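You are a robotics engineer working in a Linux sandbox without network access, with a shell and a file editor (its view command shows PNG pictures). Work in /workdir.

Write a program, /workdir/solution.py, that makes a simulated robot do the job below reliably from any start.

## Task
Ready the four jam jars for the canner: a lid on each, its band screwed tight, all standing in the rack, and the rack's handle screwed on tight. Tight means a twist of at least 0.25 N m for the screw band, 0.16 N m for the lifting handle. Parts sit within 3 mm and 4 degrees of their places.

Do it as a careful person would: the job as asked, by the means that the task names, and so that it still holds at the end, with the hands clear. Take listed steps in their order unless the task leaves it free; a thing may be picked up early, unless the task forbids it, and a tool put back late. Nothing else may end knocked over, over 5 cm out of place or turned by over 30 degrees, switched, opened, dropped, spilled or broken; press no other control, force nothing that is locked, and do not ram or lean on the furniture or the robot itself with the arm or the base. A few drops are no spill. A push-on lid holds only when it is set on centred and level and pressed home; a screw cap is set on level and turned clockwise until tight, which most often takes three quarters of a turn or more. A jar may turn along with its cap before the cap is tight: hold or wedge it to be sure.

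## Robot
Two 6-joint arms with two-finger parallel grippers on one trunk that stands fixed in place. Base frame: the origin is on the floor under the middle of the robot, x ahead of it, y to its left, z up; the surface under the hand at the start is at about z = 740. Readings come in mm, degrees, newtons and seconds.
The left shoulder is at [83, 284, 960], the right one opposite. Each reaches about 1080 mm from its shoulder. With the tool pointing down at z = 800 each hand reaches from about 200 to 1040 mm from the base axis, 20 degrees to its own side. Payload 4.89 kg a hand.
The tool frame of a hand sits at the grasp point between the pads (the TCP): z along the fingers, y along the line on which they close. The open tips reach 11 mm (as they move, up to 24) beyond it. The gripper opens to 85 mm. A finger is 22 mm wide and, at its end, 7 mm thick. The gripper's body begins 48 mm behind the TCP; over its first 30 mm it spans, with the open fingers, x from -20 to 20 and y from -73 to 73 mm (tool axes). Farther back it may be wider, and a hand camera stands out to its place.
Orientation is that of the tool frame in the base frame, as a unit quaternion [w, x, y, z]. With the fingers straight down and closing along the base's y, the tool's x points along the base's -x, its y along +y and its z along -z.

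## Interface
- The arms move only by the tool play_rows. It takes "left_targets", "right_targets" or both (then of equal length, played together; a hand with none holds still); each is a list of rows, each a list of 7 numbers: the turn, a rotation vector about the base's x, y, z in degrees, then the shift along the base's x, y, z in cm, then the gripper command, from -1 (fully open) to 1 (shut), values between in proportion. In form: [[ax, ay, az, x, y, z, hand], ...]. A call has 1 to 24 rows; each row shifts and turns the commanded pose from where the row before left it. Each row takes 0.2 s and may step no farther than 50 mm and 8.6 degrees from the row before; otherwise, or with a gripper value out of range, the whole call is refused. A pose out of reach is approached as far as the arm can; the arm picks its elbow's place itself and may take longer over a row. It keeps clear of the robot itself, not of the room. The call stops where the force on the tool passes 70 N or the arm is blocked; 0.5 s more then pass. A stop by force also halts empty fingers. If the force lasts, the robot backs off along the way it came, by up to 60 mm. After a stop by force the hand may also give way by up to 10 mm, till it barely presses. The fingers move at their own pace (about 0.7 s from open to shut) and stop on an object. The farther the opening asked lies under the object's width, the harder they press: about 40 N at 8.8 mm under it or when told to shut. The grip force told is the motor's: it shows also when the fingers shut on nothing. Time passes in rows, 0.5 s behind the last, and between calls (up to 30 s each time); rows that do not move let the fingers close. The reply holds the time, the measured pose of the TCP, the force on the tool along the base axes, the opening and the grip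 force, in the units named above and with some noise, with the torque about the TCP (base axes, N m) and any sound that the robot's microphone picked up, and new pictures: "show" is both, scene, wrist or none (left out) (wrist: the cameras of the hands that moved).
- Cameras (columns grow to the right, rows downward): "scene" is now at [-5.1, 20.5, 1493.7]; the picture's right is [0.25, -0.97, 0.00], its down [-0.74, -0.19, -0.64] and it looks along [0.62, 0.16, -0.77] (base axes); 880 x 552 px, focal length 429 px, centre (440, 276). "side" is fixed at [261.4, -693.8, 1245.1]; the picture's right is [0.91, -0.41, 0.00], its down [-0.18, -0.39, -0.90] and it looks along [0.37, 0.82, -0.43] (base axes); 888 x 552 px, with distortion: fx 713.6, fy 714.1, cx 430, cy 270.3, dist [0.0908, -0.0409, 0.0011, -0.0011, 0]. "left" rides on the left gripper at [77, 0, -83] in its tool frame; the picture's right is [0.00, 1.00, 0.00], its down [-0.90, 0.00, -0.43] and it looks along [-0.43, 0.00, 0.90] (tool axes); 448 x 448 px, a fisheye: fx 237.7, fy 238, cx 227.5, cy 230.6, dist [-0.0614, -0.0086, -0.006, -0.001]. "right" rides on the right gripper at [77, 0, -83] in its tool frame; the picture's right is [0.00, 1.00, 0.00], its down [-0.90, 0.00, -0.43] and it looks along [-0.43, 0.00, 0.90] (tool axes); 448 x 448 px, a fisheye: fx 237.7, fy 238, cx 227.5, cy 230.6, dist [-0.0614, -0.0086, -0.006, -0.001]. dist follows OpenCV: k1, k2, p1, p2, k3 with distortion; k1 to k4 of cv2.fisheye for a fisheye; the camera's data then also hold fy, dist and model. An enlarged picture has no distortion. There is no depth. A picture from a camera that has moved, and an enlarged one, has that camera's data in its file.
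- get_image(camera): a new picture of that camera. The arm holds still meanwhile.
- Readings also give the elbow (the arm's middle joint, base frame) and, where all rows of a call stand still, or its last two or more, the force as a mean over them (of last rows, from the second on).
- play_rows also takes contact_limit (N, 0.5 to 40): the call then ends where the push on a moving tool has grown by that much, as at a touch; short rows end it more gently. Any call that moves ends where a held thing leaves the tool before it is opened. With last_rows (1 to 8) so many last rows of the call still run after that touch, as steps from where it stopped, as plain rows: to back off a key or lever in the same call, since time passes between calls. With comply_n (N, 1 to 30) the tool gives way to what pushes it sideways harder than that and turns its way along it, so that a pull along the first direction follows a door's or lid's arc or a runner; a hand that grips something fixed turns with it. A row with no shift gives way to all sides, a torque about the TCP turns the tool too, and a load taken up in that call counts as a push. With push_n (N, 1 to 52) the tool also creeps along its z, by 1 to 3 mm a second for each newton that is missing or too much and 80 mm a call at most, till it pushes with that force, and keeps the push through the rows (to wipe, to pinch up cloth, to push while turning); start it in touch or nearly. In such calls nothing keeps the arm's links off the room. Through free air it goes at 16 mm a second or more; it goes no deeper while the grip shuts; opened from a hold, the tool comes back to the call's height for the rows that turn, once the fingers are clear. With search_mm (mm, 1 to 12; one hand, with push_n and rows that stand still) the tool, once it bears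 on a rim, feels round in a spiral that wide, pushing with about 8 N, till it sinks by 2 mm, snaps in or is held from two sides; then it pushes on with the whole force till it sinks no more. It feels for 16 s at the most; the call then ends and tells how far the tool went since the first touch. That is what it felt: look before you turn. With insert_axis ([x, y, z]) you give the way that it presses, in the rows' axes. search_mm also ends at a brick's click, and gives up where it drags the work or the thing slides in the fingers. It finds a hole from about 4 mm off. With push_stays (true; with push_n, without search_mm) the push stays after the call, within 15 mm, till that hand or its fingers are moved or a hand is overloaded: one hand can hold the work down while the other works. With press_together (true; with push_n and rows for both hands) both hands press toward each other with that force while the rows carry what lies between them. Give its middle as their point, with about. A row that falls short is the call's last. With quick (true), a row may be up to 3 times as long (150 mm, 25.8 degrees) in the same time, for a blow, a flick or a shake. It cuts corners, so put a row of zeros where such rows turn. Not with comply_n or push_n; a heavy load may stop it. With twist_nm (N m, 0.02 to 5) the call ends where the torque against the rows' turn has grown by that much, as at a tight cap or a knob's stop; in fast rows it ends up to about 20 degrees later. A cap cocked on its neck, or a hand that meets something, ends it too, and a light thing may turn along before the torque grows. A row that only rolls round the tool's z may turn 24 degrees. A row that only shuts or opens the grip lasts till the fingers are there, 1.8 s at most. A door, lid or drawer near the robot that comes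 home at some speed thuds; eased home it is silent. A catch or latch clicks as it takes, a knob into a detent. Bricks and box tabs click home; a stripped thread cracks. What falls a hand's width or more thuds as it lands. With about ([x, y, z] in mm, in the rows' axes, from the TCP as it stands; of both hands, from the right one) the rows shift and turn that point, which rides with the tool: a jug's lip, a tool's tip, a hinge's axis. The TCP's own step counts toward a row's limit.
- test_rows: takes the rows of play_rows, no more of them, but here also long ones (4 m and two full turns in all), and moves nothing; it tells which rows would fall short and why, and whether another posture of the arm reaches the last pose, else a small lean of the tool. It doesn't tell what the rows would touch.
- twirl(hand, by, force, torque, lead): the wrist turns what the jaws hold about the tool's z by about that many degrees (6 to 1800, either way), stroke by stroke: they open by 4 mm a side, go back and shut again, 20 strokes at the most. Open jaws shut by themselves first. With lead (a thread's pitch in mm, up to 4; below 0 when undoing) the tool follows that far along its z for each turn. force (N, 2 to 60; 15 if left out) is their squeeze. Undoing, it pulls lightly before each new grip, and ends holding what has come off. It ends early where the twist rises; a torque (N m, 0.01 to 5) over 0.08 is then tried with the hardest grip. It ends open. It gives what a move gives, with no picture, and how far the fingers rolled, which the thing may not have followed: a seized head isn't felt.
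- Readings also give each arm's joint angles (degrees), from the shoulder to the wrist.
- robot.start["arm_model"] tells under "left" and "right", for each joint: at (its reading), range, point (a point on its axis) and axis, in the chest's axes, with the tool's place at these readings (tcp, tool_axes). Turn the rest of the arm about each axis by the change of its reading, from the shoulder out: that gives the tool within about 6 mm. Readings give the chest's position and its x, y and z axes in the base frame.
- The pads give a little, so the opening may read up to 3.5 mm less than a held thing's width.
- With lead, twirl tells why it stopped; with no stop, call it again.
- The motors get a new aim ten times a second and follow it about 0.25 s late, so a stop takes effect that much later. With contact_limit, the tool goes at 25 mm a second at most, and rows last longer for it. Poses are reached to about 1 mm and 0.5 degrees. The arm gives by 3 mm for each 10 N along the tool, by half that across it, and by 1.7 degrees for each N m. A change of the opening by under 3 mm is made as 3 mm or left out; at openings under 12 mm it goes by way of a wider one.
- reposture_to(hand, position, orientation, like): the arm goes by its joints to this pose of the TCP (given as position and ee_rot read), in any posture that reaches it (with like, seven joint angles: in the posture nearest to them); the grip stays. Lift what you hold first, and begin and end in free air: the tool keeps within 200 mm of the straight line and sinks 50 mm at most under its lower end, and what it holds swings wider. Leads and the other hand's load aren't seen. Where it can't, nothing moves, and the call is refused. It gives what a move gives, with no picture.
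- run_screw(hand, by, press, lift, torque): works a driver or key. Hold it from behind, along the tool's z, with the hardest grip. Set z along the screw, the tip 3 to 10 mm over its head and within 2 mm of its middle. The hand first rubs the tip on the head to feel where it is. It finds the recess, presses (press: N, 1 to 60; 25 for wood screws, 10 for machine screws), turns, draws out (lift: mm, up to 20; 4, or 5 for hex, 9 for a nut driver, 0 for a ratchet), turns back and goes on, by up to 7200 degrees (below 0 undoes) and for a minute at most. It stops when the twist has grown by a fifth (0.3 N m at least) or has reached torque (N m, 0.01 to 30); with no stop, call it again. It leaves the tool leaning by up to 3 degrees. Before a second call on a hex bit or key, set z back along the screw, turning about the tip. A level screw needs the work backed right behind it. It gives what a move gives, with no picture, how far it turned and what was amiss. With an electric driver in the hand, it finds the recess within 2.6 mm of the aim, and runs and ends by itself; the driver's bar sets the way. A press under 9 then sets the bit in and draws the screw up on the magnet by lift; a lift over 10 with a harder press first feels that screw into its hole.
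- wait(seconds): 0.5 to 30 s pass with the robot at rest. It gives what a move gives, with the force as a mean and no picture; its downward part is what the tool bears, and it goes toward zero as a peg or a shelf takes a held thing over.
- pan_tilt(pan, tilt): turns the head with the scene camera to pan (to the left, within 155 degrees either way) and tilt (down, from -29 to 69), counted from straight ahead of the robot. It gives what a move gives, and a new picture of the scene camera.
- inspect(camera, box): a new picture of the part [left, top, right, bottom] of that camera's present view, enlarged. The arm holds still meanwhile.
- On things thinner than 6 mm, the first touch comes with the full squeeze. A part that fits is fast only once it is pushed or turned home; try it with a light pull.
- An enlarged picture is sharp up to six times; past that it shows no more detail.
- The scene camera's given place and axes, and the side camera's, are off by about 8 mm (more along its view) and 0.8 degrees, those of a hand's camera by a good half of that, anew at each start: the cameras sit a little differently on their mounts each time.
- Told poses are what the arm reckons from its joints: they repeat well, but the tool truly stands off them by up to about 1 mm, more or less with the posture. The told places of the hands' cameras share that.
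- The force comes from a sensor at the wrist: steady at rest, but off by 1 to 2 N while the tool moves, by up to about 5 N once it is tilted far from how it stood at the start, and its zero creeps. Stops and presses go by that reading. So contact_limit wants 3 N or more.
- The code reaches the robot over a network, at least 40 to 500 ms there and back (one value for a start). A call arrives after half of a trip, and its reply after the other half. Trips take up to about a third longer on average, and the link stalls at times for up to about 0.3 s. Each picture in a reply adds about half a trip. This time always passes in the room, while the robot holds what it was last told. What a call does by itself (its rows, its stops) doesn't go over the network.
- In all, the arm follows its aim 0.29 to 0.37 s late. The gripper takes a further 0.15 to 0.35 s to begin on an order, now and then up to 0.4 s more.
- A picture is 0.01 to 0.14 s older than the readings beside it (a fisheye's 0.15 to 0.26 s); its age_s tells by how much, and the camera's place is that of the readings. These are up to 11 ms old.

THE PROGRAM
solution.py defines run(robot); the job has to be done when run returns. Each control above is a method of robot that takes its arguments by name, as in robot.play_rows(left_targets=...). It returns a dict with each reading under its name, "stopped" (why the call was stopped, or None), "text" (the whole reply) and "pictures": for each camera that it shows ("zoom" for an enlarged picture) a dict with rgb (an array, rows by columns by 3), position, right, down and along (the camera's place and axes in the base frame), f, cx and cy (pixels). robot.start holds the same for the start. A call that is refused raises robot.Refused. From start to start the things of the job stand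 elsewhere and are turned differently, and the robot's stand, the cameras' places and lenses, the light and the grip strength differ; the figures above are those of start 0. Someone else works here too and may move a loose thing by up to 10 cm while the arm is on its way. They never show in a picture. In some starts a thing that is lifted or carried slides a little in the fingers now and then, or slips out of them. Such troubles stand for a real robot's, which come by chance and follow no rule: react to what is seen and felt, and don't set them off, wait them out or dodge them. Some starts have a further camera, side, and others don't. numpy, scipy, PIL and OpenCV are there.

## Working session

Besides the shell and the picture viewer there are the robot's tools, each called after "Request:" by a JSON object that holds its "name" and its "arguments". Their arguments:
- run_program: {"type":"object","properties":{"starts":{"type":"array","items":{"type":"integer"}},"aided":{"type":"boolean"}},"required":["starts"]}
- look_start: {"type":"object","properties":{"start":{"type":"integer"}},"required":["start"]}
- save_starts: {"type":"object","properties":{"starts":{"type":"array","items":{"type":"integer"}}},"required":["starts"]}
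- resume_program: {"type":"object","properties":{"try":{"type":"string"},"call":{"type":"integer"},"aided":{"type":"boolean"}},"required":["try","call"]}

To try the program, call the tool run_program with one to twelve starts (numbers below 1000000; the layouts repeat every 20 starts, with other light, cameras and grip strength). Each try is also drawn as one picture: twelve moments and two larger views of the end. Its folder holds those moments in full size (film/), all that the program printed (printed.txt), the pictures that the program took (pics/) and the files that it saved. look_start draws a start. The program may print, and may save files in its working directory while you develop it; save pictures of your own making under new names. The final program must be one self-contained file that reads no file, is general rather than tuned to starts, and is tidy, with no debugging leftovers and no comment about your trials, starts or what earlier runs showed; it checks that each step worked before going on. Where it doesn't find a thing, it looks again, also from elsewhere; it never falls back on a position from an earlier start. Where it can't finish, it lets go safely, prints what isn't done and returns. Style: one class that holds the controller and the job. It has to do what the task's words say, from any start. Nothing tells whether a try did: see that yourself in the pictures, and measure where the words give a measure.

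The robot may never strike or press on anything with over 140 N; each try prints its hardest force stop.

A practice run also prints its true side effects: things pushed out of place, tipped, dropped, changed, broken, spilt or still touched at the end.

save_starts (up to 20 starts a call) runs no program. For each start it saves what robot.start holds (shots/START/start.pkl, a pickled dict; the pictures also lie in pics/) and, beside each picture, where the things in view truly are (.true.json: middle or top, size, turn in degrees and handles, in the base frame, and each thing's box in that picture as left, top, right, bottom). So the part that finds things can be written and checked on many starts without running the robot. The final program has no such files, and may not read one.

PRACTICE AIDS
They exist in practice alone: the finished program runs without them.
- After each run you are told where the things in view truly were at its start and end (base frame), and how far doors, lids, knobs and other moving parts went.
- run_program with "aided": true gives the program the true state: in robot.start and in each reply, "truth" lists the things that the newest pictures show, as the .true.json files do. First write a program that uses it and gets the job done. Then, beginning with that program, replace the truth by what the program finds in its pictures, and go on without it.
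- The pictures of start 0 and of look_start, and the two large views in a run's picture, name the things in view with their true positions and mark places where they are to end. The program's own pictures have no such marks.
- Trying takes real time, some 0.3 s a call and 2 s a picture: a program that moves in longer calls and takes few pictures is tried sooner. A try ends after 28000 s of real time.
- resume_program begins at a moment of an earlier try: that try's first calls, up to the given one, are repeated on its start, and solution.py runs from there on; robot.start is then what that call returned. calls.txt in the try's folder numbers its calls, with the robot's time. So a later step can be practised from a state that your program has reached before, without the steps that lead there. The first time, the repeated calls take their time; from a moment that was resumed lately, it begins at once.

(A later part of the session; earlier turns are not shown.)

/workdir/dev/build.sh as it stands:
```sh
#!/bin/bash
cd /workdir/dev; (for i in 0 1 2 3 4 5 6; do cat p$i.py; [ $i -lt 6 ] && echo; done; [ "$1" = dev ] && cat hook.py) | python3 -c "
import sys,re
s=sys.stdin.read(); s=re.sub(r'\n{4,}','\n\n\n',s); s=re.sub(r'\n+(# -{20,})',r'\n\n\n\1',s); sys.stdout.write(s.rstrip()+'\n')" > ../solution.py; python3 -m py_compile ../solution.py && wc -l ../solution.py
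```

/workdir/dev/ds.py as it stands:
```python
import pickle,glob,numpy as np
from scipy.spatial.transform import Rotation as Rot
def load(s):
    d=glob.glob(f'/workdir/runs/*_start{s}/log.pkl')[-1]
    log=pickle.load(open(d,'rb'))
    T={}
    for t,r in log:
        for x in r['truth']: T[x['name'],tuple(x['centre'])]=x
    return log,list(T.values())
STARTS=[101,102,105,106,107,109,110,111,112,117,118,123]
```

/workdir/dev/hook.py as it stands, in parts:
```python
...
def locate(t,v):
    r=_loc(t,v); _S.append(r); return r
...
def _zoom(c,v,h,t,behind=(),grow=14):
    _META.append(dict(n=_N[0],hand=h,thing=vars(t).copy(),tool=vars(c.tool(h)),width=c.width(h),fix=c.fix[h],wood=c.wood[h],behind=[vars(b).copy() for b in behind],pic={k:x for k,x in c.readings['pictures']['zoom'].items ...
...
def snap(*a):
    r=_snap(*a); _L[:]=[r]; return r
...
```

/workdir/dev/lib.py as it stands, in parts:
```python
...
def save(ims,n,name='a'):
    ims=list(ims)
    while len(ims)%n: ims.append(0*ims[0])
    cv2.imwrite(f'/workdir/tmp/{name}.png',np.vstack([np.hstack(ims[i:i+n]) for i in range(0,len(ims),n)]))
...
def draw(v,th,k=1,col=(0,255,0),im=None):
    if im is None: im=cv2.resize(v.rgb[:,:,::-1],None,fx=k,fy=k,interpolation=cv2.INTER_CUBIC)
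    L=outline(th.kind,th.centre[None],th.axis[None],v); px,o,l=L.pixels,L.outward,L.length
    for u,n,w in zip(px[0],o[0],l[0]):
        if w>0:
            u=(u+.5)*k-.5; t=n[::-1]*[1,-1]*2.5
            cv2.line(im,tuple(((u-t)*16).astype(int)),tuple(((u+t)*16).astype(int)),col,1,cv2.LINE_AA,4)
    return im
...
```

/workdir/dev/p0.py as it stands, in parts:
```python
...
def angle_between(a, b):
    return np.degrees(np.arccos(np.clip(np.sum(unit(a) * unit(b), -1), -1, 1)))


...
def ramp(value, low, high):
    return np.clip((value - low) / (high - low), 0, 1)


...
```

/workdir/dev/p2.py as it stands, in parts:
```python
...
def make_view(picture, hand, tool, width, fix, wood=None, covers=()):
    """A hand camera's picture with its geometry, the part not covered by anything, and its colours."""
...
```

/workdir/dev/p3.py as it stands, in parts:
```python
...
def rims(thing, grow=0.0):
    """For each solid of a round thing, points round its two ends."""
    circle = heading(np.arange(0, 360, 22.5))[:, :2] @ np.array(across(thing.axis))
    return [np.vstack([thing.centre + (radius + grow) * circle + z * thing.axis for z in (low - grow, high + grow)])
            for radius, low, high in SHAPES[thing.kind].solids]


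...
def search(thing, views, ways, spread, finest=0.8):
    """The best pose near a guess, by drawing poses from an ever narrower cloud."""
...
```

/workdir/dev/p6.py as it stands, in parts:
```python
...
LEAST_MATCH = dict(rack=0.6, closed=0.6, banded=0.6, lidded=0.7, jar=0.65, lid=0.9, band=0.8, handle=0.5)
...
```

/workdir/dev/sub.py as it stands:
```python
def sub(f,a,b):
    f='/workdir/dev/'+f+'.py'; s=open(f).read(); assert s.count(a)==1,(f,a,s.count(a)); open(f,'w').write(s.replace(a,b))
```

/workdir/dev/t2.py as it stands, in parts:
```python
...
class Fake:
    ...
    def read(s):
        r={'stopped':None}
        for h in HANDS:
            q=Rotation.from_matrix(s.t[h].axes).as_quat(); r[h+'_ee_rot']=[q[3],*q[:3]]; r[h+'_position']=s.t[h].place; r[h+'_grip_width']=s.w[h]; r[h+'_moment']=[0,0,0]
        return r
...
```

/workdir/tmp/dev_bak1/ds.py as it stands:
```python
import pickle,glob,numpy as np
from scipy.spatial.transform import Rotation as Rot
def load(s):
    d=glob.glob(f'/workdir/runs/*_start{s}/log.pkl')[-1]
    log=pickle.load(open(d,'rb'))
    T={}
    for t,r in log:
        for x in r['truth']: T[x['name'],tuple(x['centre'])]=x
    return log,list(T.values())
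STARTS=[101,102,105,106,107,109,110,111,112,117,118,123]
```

```bash
cd /workdir; cat > dev/meta.py <<'E'
exec(open('/workdir/dev/lib.py').read())
import json
def metas(run):
    d=glob.glob(f'/workdir/runs/{run}*')[0]; M=pickle.load(open(d+'/meta.pkl','rb')); F=sorted(glob.glob(d+'/pics/*_zoom.png'),key=lambda f:int(os.path.basename(f).split('_')[0]))
    assert len(F)==len(M),(len(F),len(M))
    for m,f in zip(M,F): m['file']=f
    return M
def view_of(m):
    pic=dict(m['pic'],rgb=cv2.imread(m['file'])[:,:,::-1].copy())
    v=make_view(pic,m['hand'],Record(**m['tool']),m['width'],m['fix'],m['wood'],[p for b in m['behind'] for p in rims(Record(**b),2)]); v.rgb=pic['rgb']; return v,Record(**m['thing'])
def shown(v,th,col=(0,255,0)):
    im=v.rgb[:,:,::-1].copy(); im[v.free<.5]=im[v.free<.5]//2+np.uint8([60,0,0]); im=draw(v,th,col=col,im=im)
    return np.pad(im,((0,448-im.shape[0]),(0,448-im.shape[1]),(0,0)))
if __name__=='__main__':
    M=metas(sys.argv[1]); ims=[]
    for m in M:
        if m['n'] in map(int,sys.argv[2:]):
            v,th=view_of(m); f=locate(th,[v]); print(m['n'],th.kind,th.centre,f.centre-th.centre,'%.1f'%angle_between(f.axis,th.axis),'%.2f'%f.score,m['wood'])
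            ims+= [shown(v,f)]
    save(ims,min(4,len(ims)))
E
python3 dev/meta.py 011_start0 59 74 81 82
```

```text
59 jar [489.96 264.39 788.26] [1.19 2.26 1.74] 3.3 1.15 [4.96 0.36 0.01]
74 lid [ 620.4  -133.92  767.02] [ 0.02 -0.25 -1.02] 0.5 1.39 [5.02 0.4  0.01]
81 jar [304.41  -1.93 781.  ] [-2.02  0.97  0.  ] 0.0 1.47 [5.02 0.4  0.01]
82 lid [316.97  45.51 866.2 ] [-1.43  0.55  0.39] 0.2 0.63 [5.02 0.4  0.01]
```

View /workdir/tmp/a.png

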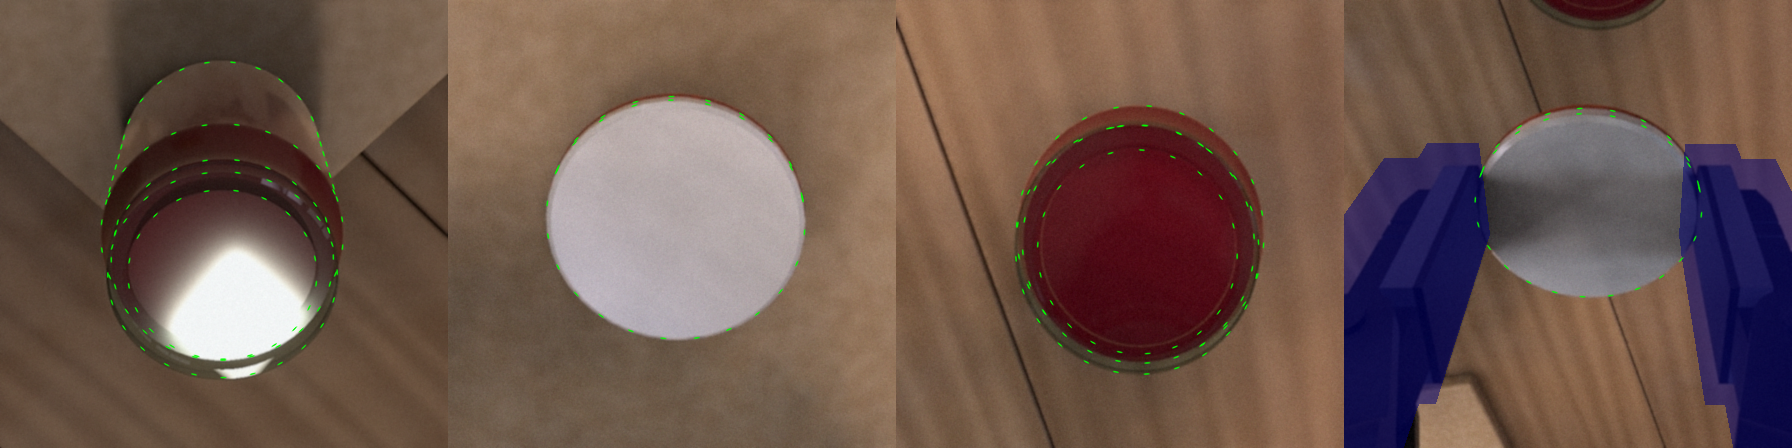

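```bash
cd /workdir; python3 - <<'E'
import sys; sys.path.insert(0,'dev')
from sub import sub
sub('p3','"lid": Record(colour="white"','"lid": Record(colour="grey"')
sub('p3','red_or_white','red_or_grey')
sub('p2','''    white = grey * ramp(bright, -0.25, 0.05)
    planes = dict(red=red, gold=gold, grey=grey, white=white, dark=grey * ramp(-bright, 0.3, 0.65),
                  red_or_white=np.maximum(red, white), red_or_gold=np.maximum(red, gold),
''','''    planes = dict(red=red, gold=gold, grey=grey, red_or_grey=np.maximum(red, grey), red_or_gold=np.maximum(red, gold),
                  white=grey * ramp(bright, -0.25, 0.05), dark=grey * ramp(-bright, 0.3, 0.65),
''')
sub('p5','(0, 10, -10, 20, -20)) for depth','(0, 10, -10, 20, -20, 32, -32)) for depth')
sub('p6','''        found = search(expected, views, ways, 3, 0.5)
        if found.score < 0.7 * LEAST_MATCH[load.kind]:
            raise RuntimeError(f"the {load.kind} sits badly in the {hand} hand")
        found = snap(found, views, ways, (1.5, 1.0, 0.7))
        if np.linalg.norm(found.centre - expected.centre) > 1.2 or angle_between(found.axis, expected.axis) * 1.0 > 1.7 * np.linalg.norm(swing):
''','''        found = max((search(expected, views, ways, spread, 0.5) for spread in (2.5, 7)), key=lambda fit: fit.score)
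        clear = found.score > 0.35
        found = snap(found, views, ways, (1.5, 1.0, 0.7))
        if clear and (np.linalg.norm(found.centre - expected.centre) > 1.2
                      or angle_between(found.axis, expected.axis) > 1.7 * np.linalg.norm(swing)):
''')
E
dev/build.sh dev; python3 - <<'E'
__name__='x'
exec(open('/workdir/dev/meta.py').read())
M=metas('011_start0')
for m in M:
    if m['thing']['kind']=='lid':
        v,th=view_of(m); f=locate(th,[v]); R=m['tool']['axes']
        print(m['n'],m['hand'],(f.centre-th.centre)@R,f.centre,'%.2f'%f.score,m['tool']['place'],m['fix'][3:])
E
```

```text
1629 ../solution.py
29 right [ 1.17 -8.54 -4.46] [ 535.48 -221.72  770.46] 1.46 [ 527.4 -225.9  990.6] [0. 0. 0.]
32 right [-1.47 -3.89 -4.48] [ 530.27 -229.48  770.48] 1.44 [ 528.4 -225.7  990.6] [0. 0. 0.]
35 right [ 3.8  -3.4  -5.01] [ 525.52 -221.53  771.  ] 1.47 [ 528.3 -225.8  990.5] [0. 0. 0.]
37 right [ 4.33 -3.57 -5.25] [ 525.43 -221.    771.23] 1.45 [ 527.2 -225.9  906.3] [0. 0. 0.]
39 right [-0.9  -3.99 -5.41] [ 529.75 -229.69  771.42] 1.42 [ 527.1 -225.8  906.4] [0. 0. 0.]
41 right [ 1.98 -8.8  -5.34] [ 536.16 -222.21  771.36] 1.44 [ 527.3 -226.7  906.4] [0. 0. 0.]
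45 left [-1.82  8.1   0.  ] [ 529.78 -142.11  766.  ] 1.51 [ 527.2 -133.4  991.4] [0. 0. 0.]
48 left [-9.35  7.18 -0.05] [ 539.78 -134.51  766.  ] 1.47 [ 527.1 -133.3  991.3] [0. 0. 0.]
51 left [-5.61  0.48 -0.  ] [ 528.99 -128.46  766.  ] 1.48 [ 527.3 -133.4  991. ] [0. 0. 0.]
53 left [-4.59 -0.24 -0.01] [ 529.39 -129.62  766.  ] 1.45 [ 527.8 -133.8  906.1] [0. 0. 0.]
55 left [-8.57  6.63  0.03] [ 538.83 -134.38  766.  ] 1.44 [ 527.8 -133.7  906.2] [0. 0. 0.]
57 left [-0.63  7.27  0.06] [ 530.54 -140.84  766.  ] 1.48 [ 527.8 -133.6  905.9] [0. 0. 0.]
74 right [ 0.14 -0.2   1.03] [ 620.43 -134.17  766.  ] 1.40 [ 620.2 -133.6  869. ] [5.83 0.7  5.51]
82 right [-0.13  1.49 -0.42] [315.57  46.02 866.63] 0.82 [316.9  45.2 886.8] [5.83 0.7  5.51]
85 right [-0.51  1.6  -0.6 ] [450.95 122.96 785.  ] 0.83 [452.3 121.8 805. ] [5.83 0.7  5.51]
88 right [-0.47  1.29 -0.47] [450.04 122.54 785.47] 0.83 [451.1 121.5 805.6] [5.83 0.7  5.51]
91 right [-0.26  1.57 -0.81] [450.32 123.11 785.51] 0.82 [451.7 122.2 805.3] [5.83 0.7  5.51]
94 right [-0.39  1.3  -0.34] [450.62 123.46 785.64] 0.83 [451.7 122.5 805.9] [5.83 0.7  5.51]
97 right [-0.53  1.53 -0.45] [450.72 123.25 785.05] 0.83 [452.  122.1 805.2] [5.83 0.7  5.51]
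100 right [-0.46  1.63 -0.52] [450.61 123.21 785.92] 0.83 [452.  122.1 806. ] [5.83 0.7  5.51]
103 right [-0.48  1.24 -0.26] [451.   123.43 785.96] 0.83 [452.  122.4 806.3] [5.83 0.7  5.51]
106 right [-0.61  1.22 -0.74] [450.94 123.25 785.44] 0.83 [451.9 122.1 805.3] [5.83 0.7  5.51]
109 right [-0.52  1.76 -0.64] [450.41 123.22 785.84] 0.83 [451.9 122.  805.8] [5.83 0.7  5.51]
112 right [-0.39  1.53 -0.74] [450.39 123.02 785.64] 0.83 [451.7 122.  805.5] [5.83 0.7  5.51]
115 right [-0.72  1.51 -0.7 ] [450.69 123.03 785.6 ] 0.83 [451.9 121.7 805.5] [5.83 0.7  5.51]
118 right [-0.34  1.57 -0.48] [450.34 123.78 784.98] 0.84 [451.7 122.8 805.1] [5.83 0.7  5.51]
```

Request:
{"name": "run_program", "arguments": {"starts": [0,3], "aided": true}}

```text
start 0: the program ran to its end; ended at 723 s after 361 calls; force stops 0; side effects: jj band3 is still touched; picture: runs/012_start0/film.png
truly, at the start (base frame, mm): canning rack middle [683.0, 73.0, 756.0], turned 179.0 degrees; jam jar middle [479.0, 579.0, 790.0], turned -28.0 degrees; jar lid middle [532.0, -135.0, 766.0], turned -90.0 degrees; jam jar middle [749.0, 424.0, 790.0], turned 97.0 degrees; jar lid middle [532.0, -225.0, 766.0], turned -90.0 degrees; jam jar middle [491.0, 266.0, 790.0], turned -162.0 degrees; jar lid middle [622.0, -135.0, 766.0], turned -90.0 degrees; jam jar middle [724.0, 549.0, 790.0], turned 29.0 degrees; jar lid middle [622.0, -225.0, 766.0], turned -90.0 degrees; screw band middle [554.0, 418.0, 758.0], turned 82.0 degrees; screw band middle [684.0, 221.0, 756.0], turned 45.0 degrees; screw band middle [455.0, -173.0, 757.0], turned -5.0 degrees; screw band middle [706.0, -185.0, 758.0], turned 53.0 degrees; lifting handle middle [686.0, -305.0, 810.0], turned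 -122.0 degrees; jar board middle [617.0, 407.0, 744.0], turned -91.0 degrees; lid board middle [622.0, -225.0, 750.0], turned -90.0 degrees
truly, at the end (base frame, mm): canning rack middle [683.0, 73.0, 756.0], turned 179.0 degrees; jam jar middle [302.0, -2.0, 781.0], turned -103.0 degrees; jar lid middle [390.0, -23.0, 745.0], turned -138.0 degrees; jam jar middle [749.0, 424.0, 790.0], turned 97.0 degrees; jar lid middle [301.0, -1.0, 822.0], turned -61.0 degrees; jam jar middle [730.0, 118.0, 789.0], turned -179.0 degrees; jar lid middle [730.0, 118.0, 830.0], turned -37.0 degrees; jam jar middle [724.0, 549.0, 790.0], turned 29.0 degrees; jar lid middle [622.0, -225.0, 766.0], turned -90.0 degrees; screw band middle [730.0, 118.0, 828.0], turned -139.0 degrees; screw band middle [684.0, 221.0, 756.0], turned 45.0 degrees; screw band middle [455.0, -173.0, 757.0], turned -5.0 degrees; screw band middle [336.0, 35.0, 1202.0], turned 86.0 degrees; lifting handle middle [686.0, -305.0, 810.0], turned -122.0 degrees; jar board middle [617.0, 407.0, 744.0], turned -91.0 degrees
5] n1  ERR[-0.6  0.4  0. ]/t0
 597 #291   load r lid fit [-3.9 -0.   5.1] 7.0deg s0.58 used  ERR[0.1 0.  0.5]/t1
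 605 #295   lower r lid -2.3 F [-0.1, 0.1, 1.0] NO TOUCH
 612 #301   look r lid[302.3  -2.6 824.7] t5 s1.36 d [-1.  -2.1  2.7] n2  ERR[-1.7  1.4 -0.3]/t7
 612 #301 PUT_ON band
 620 #303   look r band[ 705.  -183.6  757.5] t0 s1.52 d [ 0.1 -0.  -2.9] n1  ERR[-1.   1.4 -0.5]/t0
 633 #310   grip r w 57.0 tilt 0 off [ 0.4  0.  -0.3] F [-0.7, 0.1, 0.1]
 639 #313   look r lidded[304.1   1.  781.3] t5 s1.21 d [0.7 1.6 0.3] n1  ERR[0.1 2.  0.3]/t0
 639 #314   load r band fit [-5.3  0.   4.8] 3.7deg s0.44 used  ERR[ 0.2 -0.3 -0.4]/t0
 644 #316   lower r band 2.6 F [-0.4, -0.4, -0.7] touch
 649 #320   look r band[302.1  -0.6 824. ] t0 s1.62 d [-2.  -1.6 -2.3] n1  ERR[-0.9  1.4 -2. ]/t0
 649 #320 PUT_ON band
 653 #322   look r band[301.7  -1.  825.2] t0 s1.59 d [-0.3 -0.4  1.2] n1  ERR[-1.3  1.  -0.8]/t0
 663 #327   grip r w 57.0 tilt 0 off [-0.6 -0.4 -0.2] F [0.1, -0.2, -0.4]
 666 #330   look r lidded[300.   -0.9 781. ] t0 s1.33 d [-4.  -1.9 -0.3] n1  ERR[-2.   1.1  0. ]/t0
 666 #331   load r band fit [-4.7  0.   2.7] 3.4deg s0.50 used  ERR[-0.1  0.3 -2. ]/t1
 673 #334   lower r band 6.2 F [0.3, -0.4, 0.4] touch
 678 #338   look r band[290.2  -9.9 823.3] t0 s1.17 d [-9.9 -9.  -2.7] n2  ERR[-3.8 -1.  -3.7]/t34
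 678 #338 PUT_ON band
 685 #342   look r band[292.9  -7.6 826.1] t34 s1.40 d [2.7 2.3 2.8] n2  ERR[-1.1  1.4 -0.9]/t34
 695 #347   grip r w 57.0 tilt 2 off [ 0.1 -0.2  0.3] F [0.5, -0.2, -0.5]
 699 #350   look r lidded[295.8  -7.3 780.3] t12 s1.12 d [-4.  -5.7 -0.6] n2  ERR[-5.9 -4.6 -0.6]/t0
 699 #350 RAISED [('step', 1509), ('put_on', 1408), ('bring', 1332)] ['lidded[296.1  -6.6 780.4] t11 s1.17', 'lidded[295.8  -7.3 780.3] t12 s1.12']
Trouble: the jar does not stand upright
Trouble: there is no room to put the band down
Trouble: there is no room to put the band down
Trouble: there is no room to put the band down
Trouble: there is no room to put the band down
Trouble: there is no room to put the band down
Trouble: there is no room to put the band down
Trouble: there is no room to put the band down
Trouble: there is no room to put the band down
Trouble: there is no room to put the band down
Trouble: there is no room to put the band down
Trouble: there is no room to put the band down
Not done: a jar has no lid; a jar has no lid; a jar has no band; only 1 of the jars stand closed in the rack; the handle is not screwed on
real 599 s, cpu 79, clock 723

start 3: the program ran to its end; ended at 1827 s after 924 calls; force stops 0; side effects: none; picture: runs/012_start3/film.png
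truly, at the start (base frame, mm): canning rack middle [569.0, 178.0, 756.0], turned 90.0 degrees; jam jar middle [570.0, 326.0, 790.0], turned -100.0 degrees; jar lid middle [616.0, -41.0, 766.0], turned -87.0 degrees; jam jar middle [825.0, 411.0, 790.0], turned 163.0 degrees; jar lid middle [621.0, -131.0, 766.0], turned -87.0 degrees; jam jar middle [655.0, 335.0, 790.0], turned 124.0 degrees; jar lid middle [706.0, -35.0, 766.0], turned -87.0 degrees; jam jar middle [788.0, 577.0, 790.0], turned 74.0 degrees; jar lid middle [711.0, -125.0, 766.0], turned -87.0 degrees; screw band middle [686.0, 678.0, 756.0], turned 162.0 degrees; screw band middle [572.0, 482.0, 758.0], turned -8.0 degrees; screw band middle [584.0, -234.0, 758.0], turned -171.0 degrees; screw band middle [799.0, -26.0, 758.0], turned 122.0 degrees; lifting handle middle [819.0, -138.0, 810.0], turned 63.0 degrees; lid board middle [711.0, -125.0, 750.0], turned -87.0 degrees; jar board middle [693.0, 497.0, 744.0], turned -86.0 degrees
truly, at the end (base frame, mm): canning rack middle [569.0, 178.0, 756.0], turned 90.0 degrees; jam jar middle [524.0, 223.0, 789.0], turned -113.0 degrees; jar lid middle [370.0, -161.0, 822.0], turned -121.0 degrees; jam jar middle [371.0, -161.0, 781.0], turned 102.0 degrees; jar lid middle [525.0, 132.0, 830.0], turned -43.0 degrees; jam jar middle [524.0, 132.0, 789.0], turned 94.0 degrees; jar lid middle [615.0, 133.0, 830.0], turned -103.0 degrees; jam jar middle [615.0, 133.0, 789.0], turned 16.0 degrees; jar lid middle [524.0, 223.0, 830.0], turned -26.0 degrees; screw band middle [615.0, 133.0, 828.0], turned -107.0 degrees; screw band middle [524.0, 223.0, 828.0], turned 139.0 degrees; screw band middle [524.0, 132.0, 828.0], turned 42.0 degrees; screw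 band middle [371.0, -161.0, 826.0], turned 93.0 degrees; lifting handle middle [819.0, -138.0, 810.0], turned 63.0 degrees; yellow napkin middle [525.0, -586.0, 757.0], its own corners [[458.0, -504.0, 741.0], [419.0, -621.0, 741.0], [537.0, -671.0, 741.0], [648.0, -557.0, 744.0]], 36% lying open; jar board middle [693.0, 497.0, 744.0], turned -86.0 degrees
 [('step', 1507), ('tighten', 1432), ('take_to_screw', 1383), ('close_on', 1211), ('travel', 1040)] ['band[ 370.8 -162.6  825.5] t0 s1.85']
Trouble: the left hand fell short
1595 #823 stock missing [] 
     rack[566.4 177.2 740. ] t0 s1.22
     closed[523.3 222.7 791.9] t2 s1.57
     closed[612.  137.  791.5] t6 s1.45
     closed[522.4 132.4 790.7] t2 s1.39
     banded[ 369.6 -160.5  780.6] t2 s1.46
     handle[ 818.5 -137.5  806.9] t1 s0.90
1595 #823 TIGHTEN 
1614 #826   look r banded[ 370.2 -161.4  781. ] t0 s1.45 d [ 0.6 -0.8  0.4] n1  ERR[-0.8 -0.4  0. ]/t0
1629 #833   grip r w 56.1 tilt 81 off [ 0.2 -0.1  0.5] F [-3.3, -1.9, 0.2]
1629 #833 RAISED [('step', 1507), ('tighten', 1432), ('take_to_screw', 1380), ('view_point', 1232), ('hover', 1049)] ['banded[ 370.2 -161.4  781. ] t0 s1.45']
Trouble: the left hand has no room to look
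1677 #861 stock missing [] 
     rack[566.8 180.1 740. ] t0 s1.20
     closed[523.4 221.9 791.8] t3 s1.56
     closed[612.1 137.  791.4] t6 s1.44
     closed[521.7 136.9 792.2] t5 s1.34
     banded[ 369.9 -160.6  780.7] t2 s1.40
     handle[ 818.3 -137.7  807.2] t0 s0.91
1677 #861 TIGHTEN 
1696 #864   look r banded[ 370.2 -161.3  781. ] t0 s1.28 d [ 0.2 -0.7  0.3] n1  ERR[-0.8  0.7  0. ]/t0
1711 #871   grip r w 56.1 tilt 81 off [-0.2 -0.2  0.2] F [-3.5, -1.2, 0.5]
1716 #873   look l band[ 370.6 -162.8  826.8] t0 s1.85 d [ 0.4 -1.5  0.8] n1  ERR[-0.4 -0.8  0.8]/t0
1718 #874 RAISED [('step', 1507), ('tighten', 1432), ('take_to_screw', 1383), ('close_on', 1211), ('travel', 1040)] ['band[ 370.6 -162.8  826.8] t0 s1.85']
Trouble: the left hand fell short
1772 #905 stock missing [] 
     rack[566.5 178.3 740. ] t0 s1.23
     closed[523.  222.8 791.5] t2 s1.58
     closed[612.3 136.8 791.3] t6 s1.46
     closed[522.2 132.5 790.9] t1 s1.39
     banded[ 369.9 -160.6  780.6] t2 s1.45
     handle[ 818.4 -137.6  807.1] t0 s0.92
1772 #905 TIGHTEN 
1791 #908   look r banded[ 370.3 -161.5  781. ] t0 s1.46 d [ 0.4 -0.9  0.4] n1  ERR[-0.7  0.5  0. ]/t0
1807 #915   grip r w 56.1 tilt 81 off [0.3 0.4 0.6] F [-4.0, -1.5, 0.6]
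1811 #917   look l band[ 370.2 -162.4  826.6] t0 s1.86 d [-0.1 -0.9  0.6] n1  ERR[ 0.2 -1.4  0.6]/t0
1814 #918 RAISED [('step', 1507), ('tighten', 1432), ('take_to_screw', 1383), ('close_on', 1211), ('travel', 1040)] ['band[ 370.2 -162.4  826.6] t0 s1.86']
Trouble: the left hand fell short
Not done: a band is not tight; only 3 of the jars stand closed in the rack; the handle is not screwed on
real 1693 s, cpu 193, clock 1827
```

```bash
cd /workdir && wc -l dev/*.py && ls runs
```

```text
    56 dev/base.py
    21 dev/c1.py
    18 dev/c10.py
    24 dev/c11.py
    17 dev/c12.py
    26 dev/c13.py
    40 dev/c2.py
    11 dev/c3.py
    12 dev/c4.py
    13 dev/c5.py
    10 dev/c6.py
    11 dev/c7.py
    25 dev/c8.py
    12 dev/c9.py
    10 dev/ds.py
    41 dev/e1.py
    19 dev/e2.py
    22 dev/e3.py
    23 dev/e4.py
    35 dev/e5.py
    25 dev/e6.py
    28 dev/e7.py
    37 dev/e8.py
    65 dev/hook.py
    26 dev/lay.py
    24 dev/lib.py
    20 dev/meta.py
    13 dev/mont.py
    26 dev/o.py
    89 dev/p0.py
    29 dev/p1.py
    92 dev/p2.py
   298 dev/p3.py
   182 dev/p4.py
   230 dev/p5.py
   642 dev/p6.py
     2 dev/sub.py
    24 dev/t1.py
    54 dev/t2.py
    11 dev/t3.py
     5 dev/v.py
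    11 dev/v2.py
     5 dev/v3.py
  2384 total
002_start0
003_start0
004_start0
005_start0
006_start0
006_start5
006_start6
006_start7
007_start0
008_start0
009_start0
010_start101
010_start102
010_start105
010_start106
010_start107
010_start109
010_start110
010_start111
010_start112
010_start117
010_start118
010_start123
011_start0
012_start0
012_start3
```

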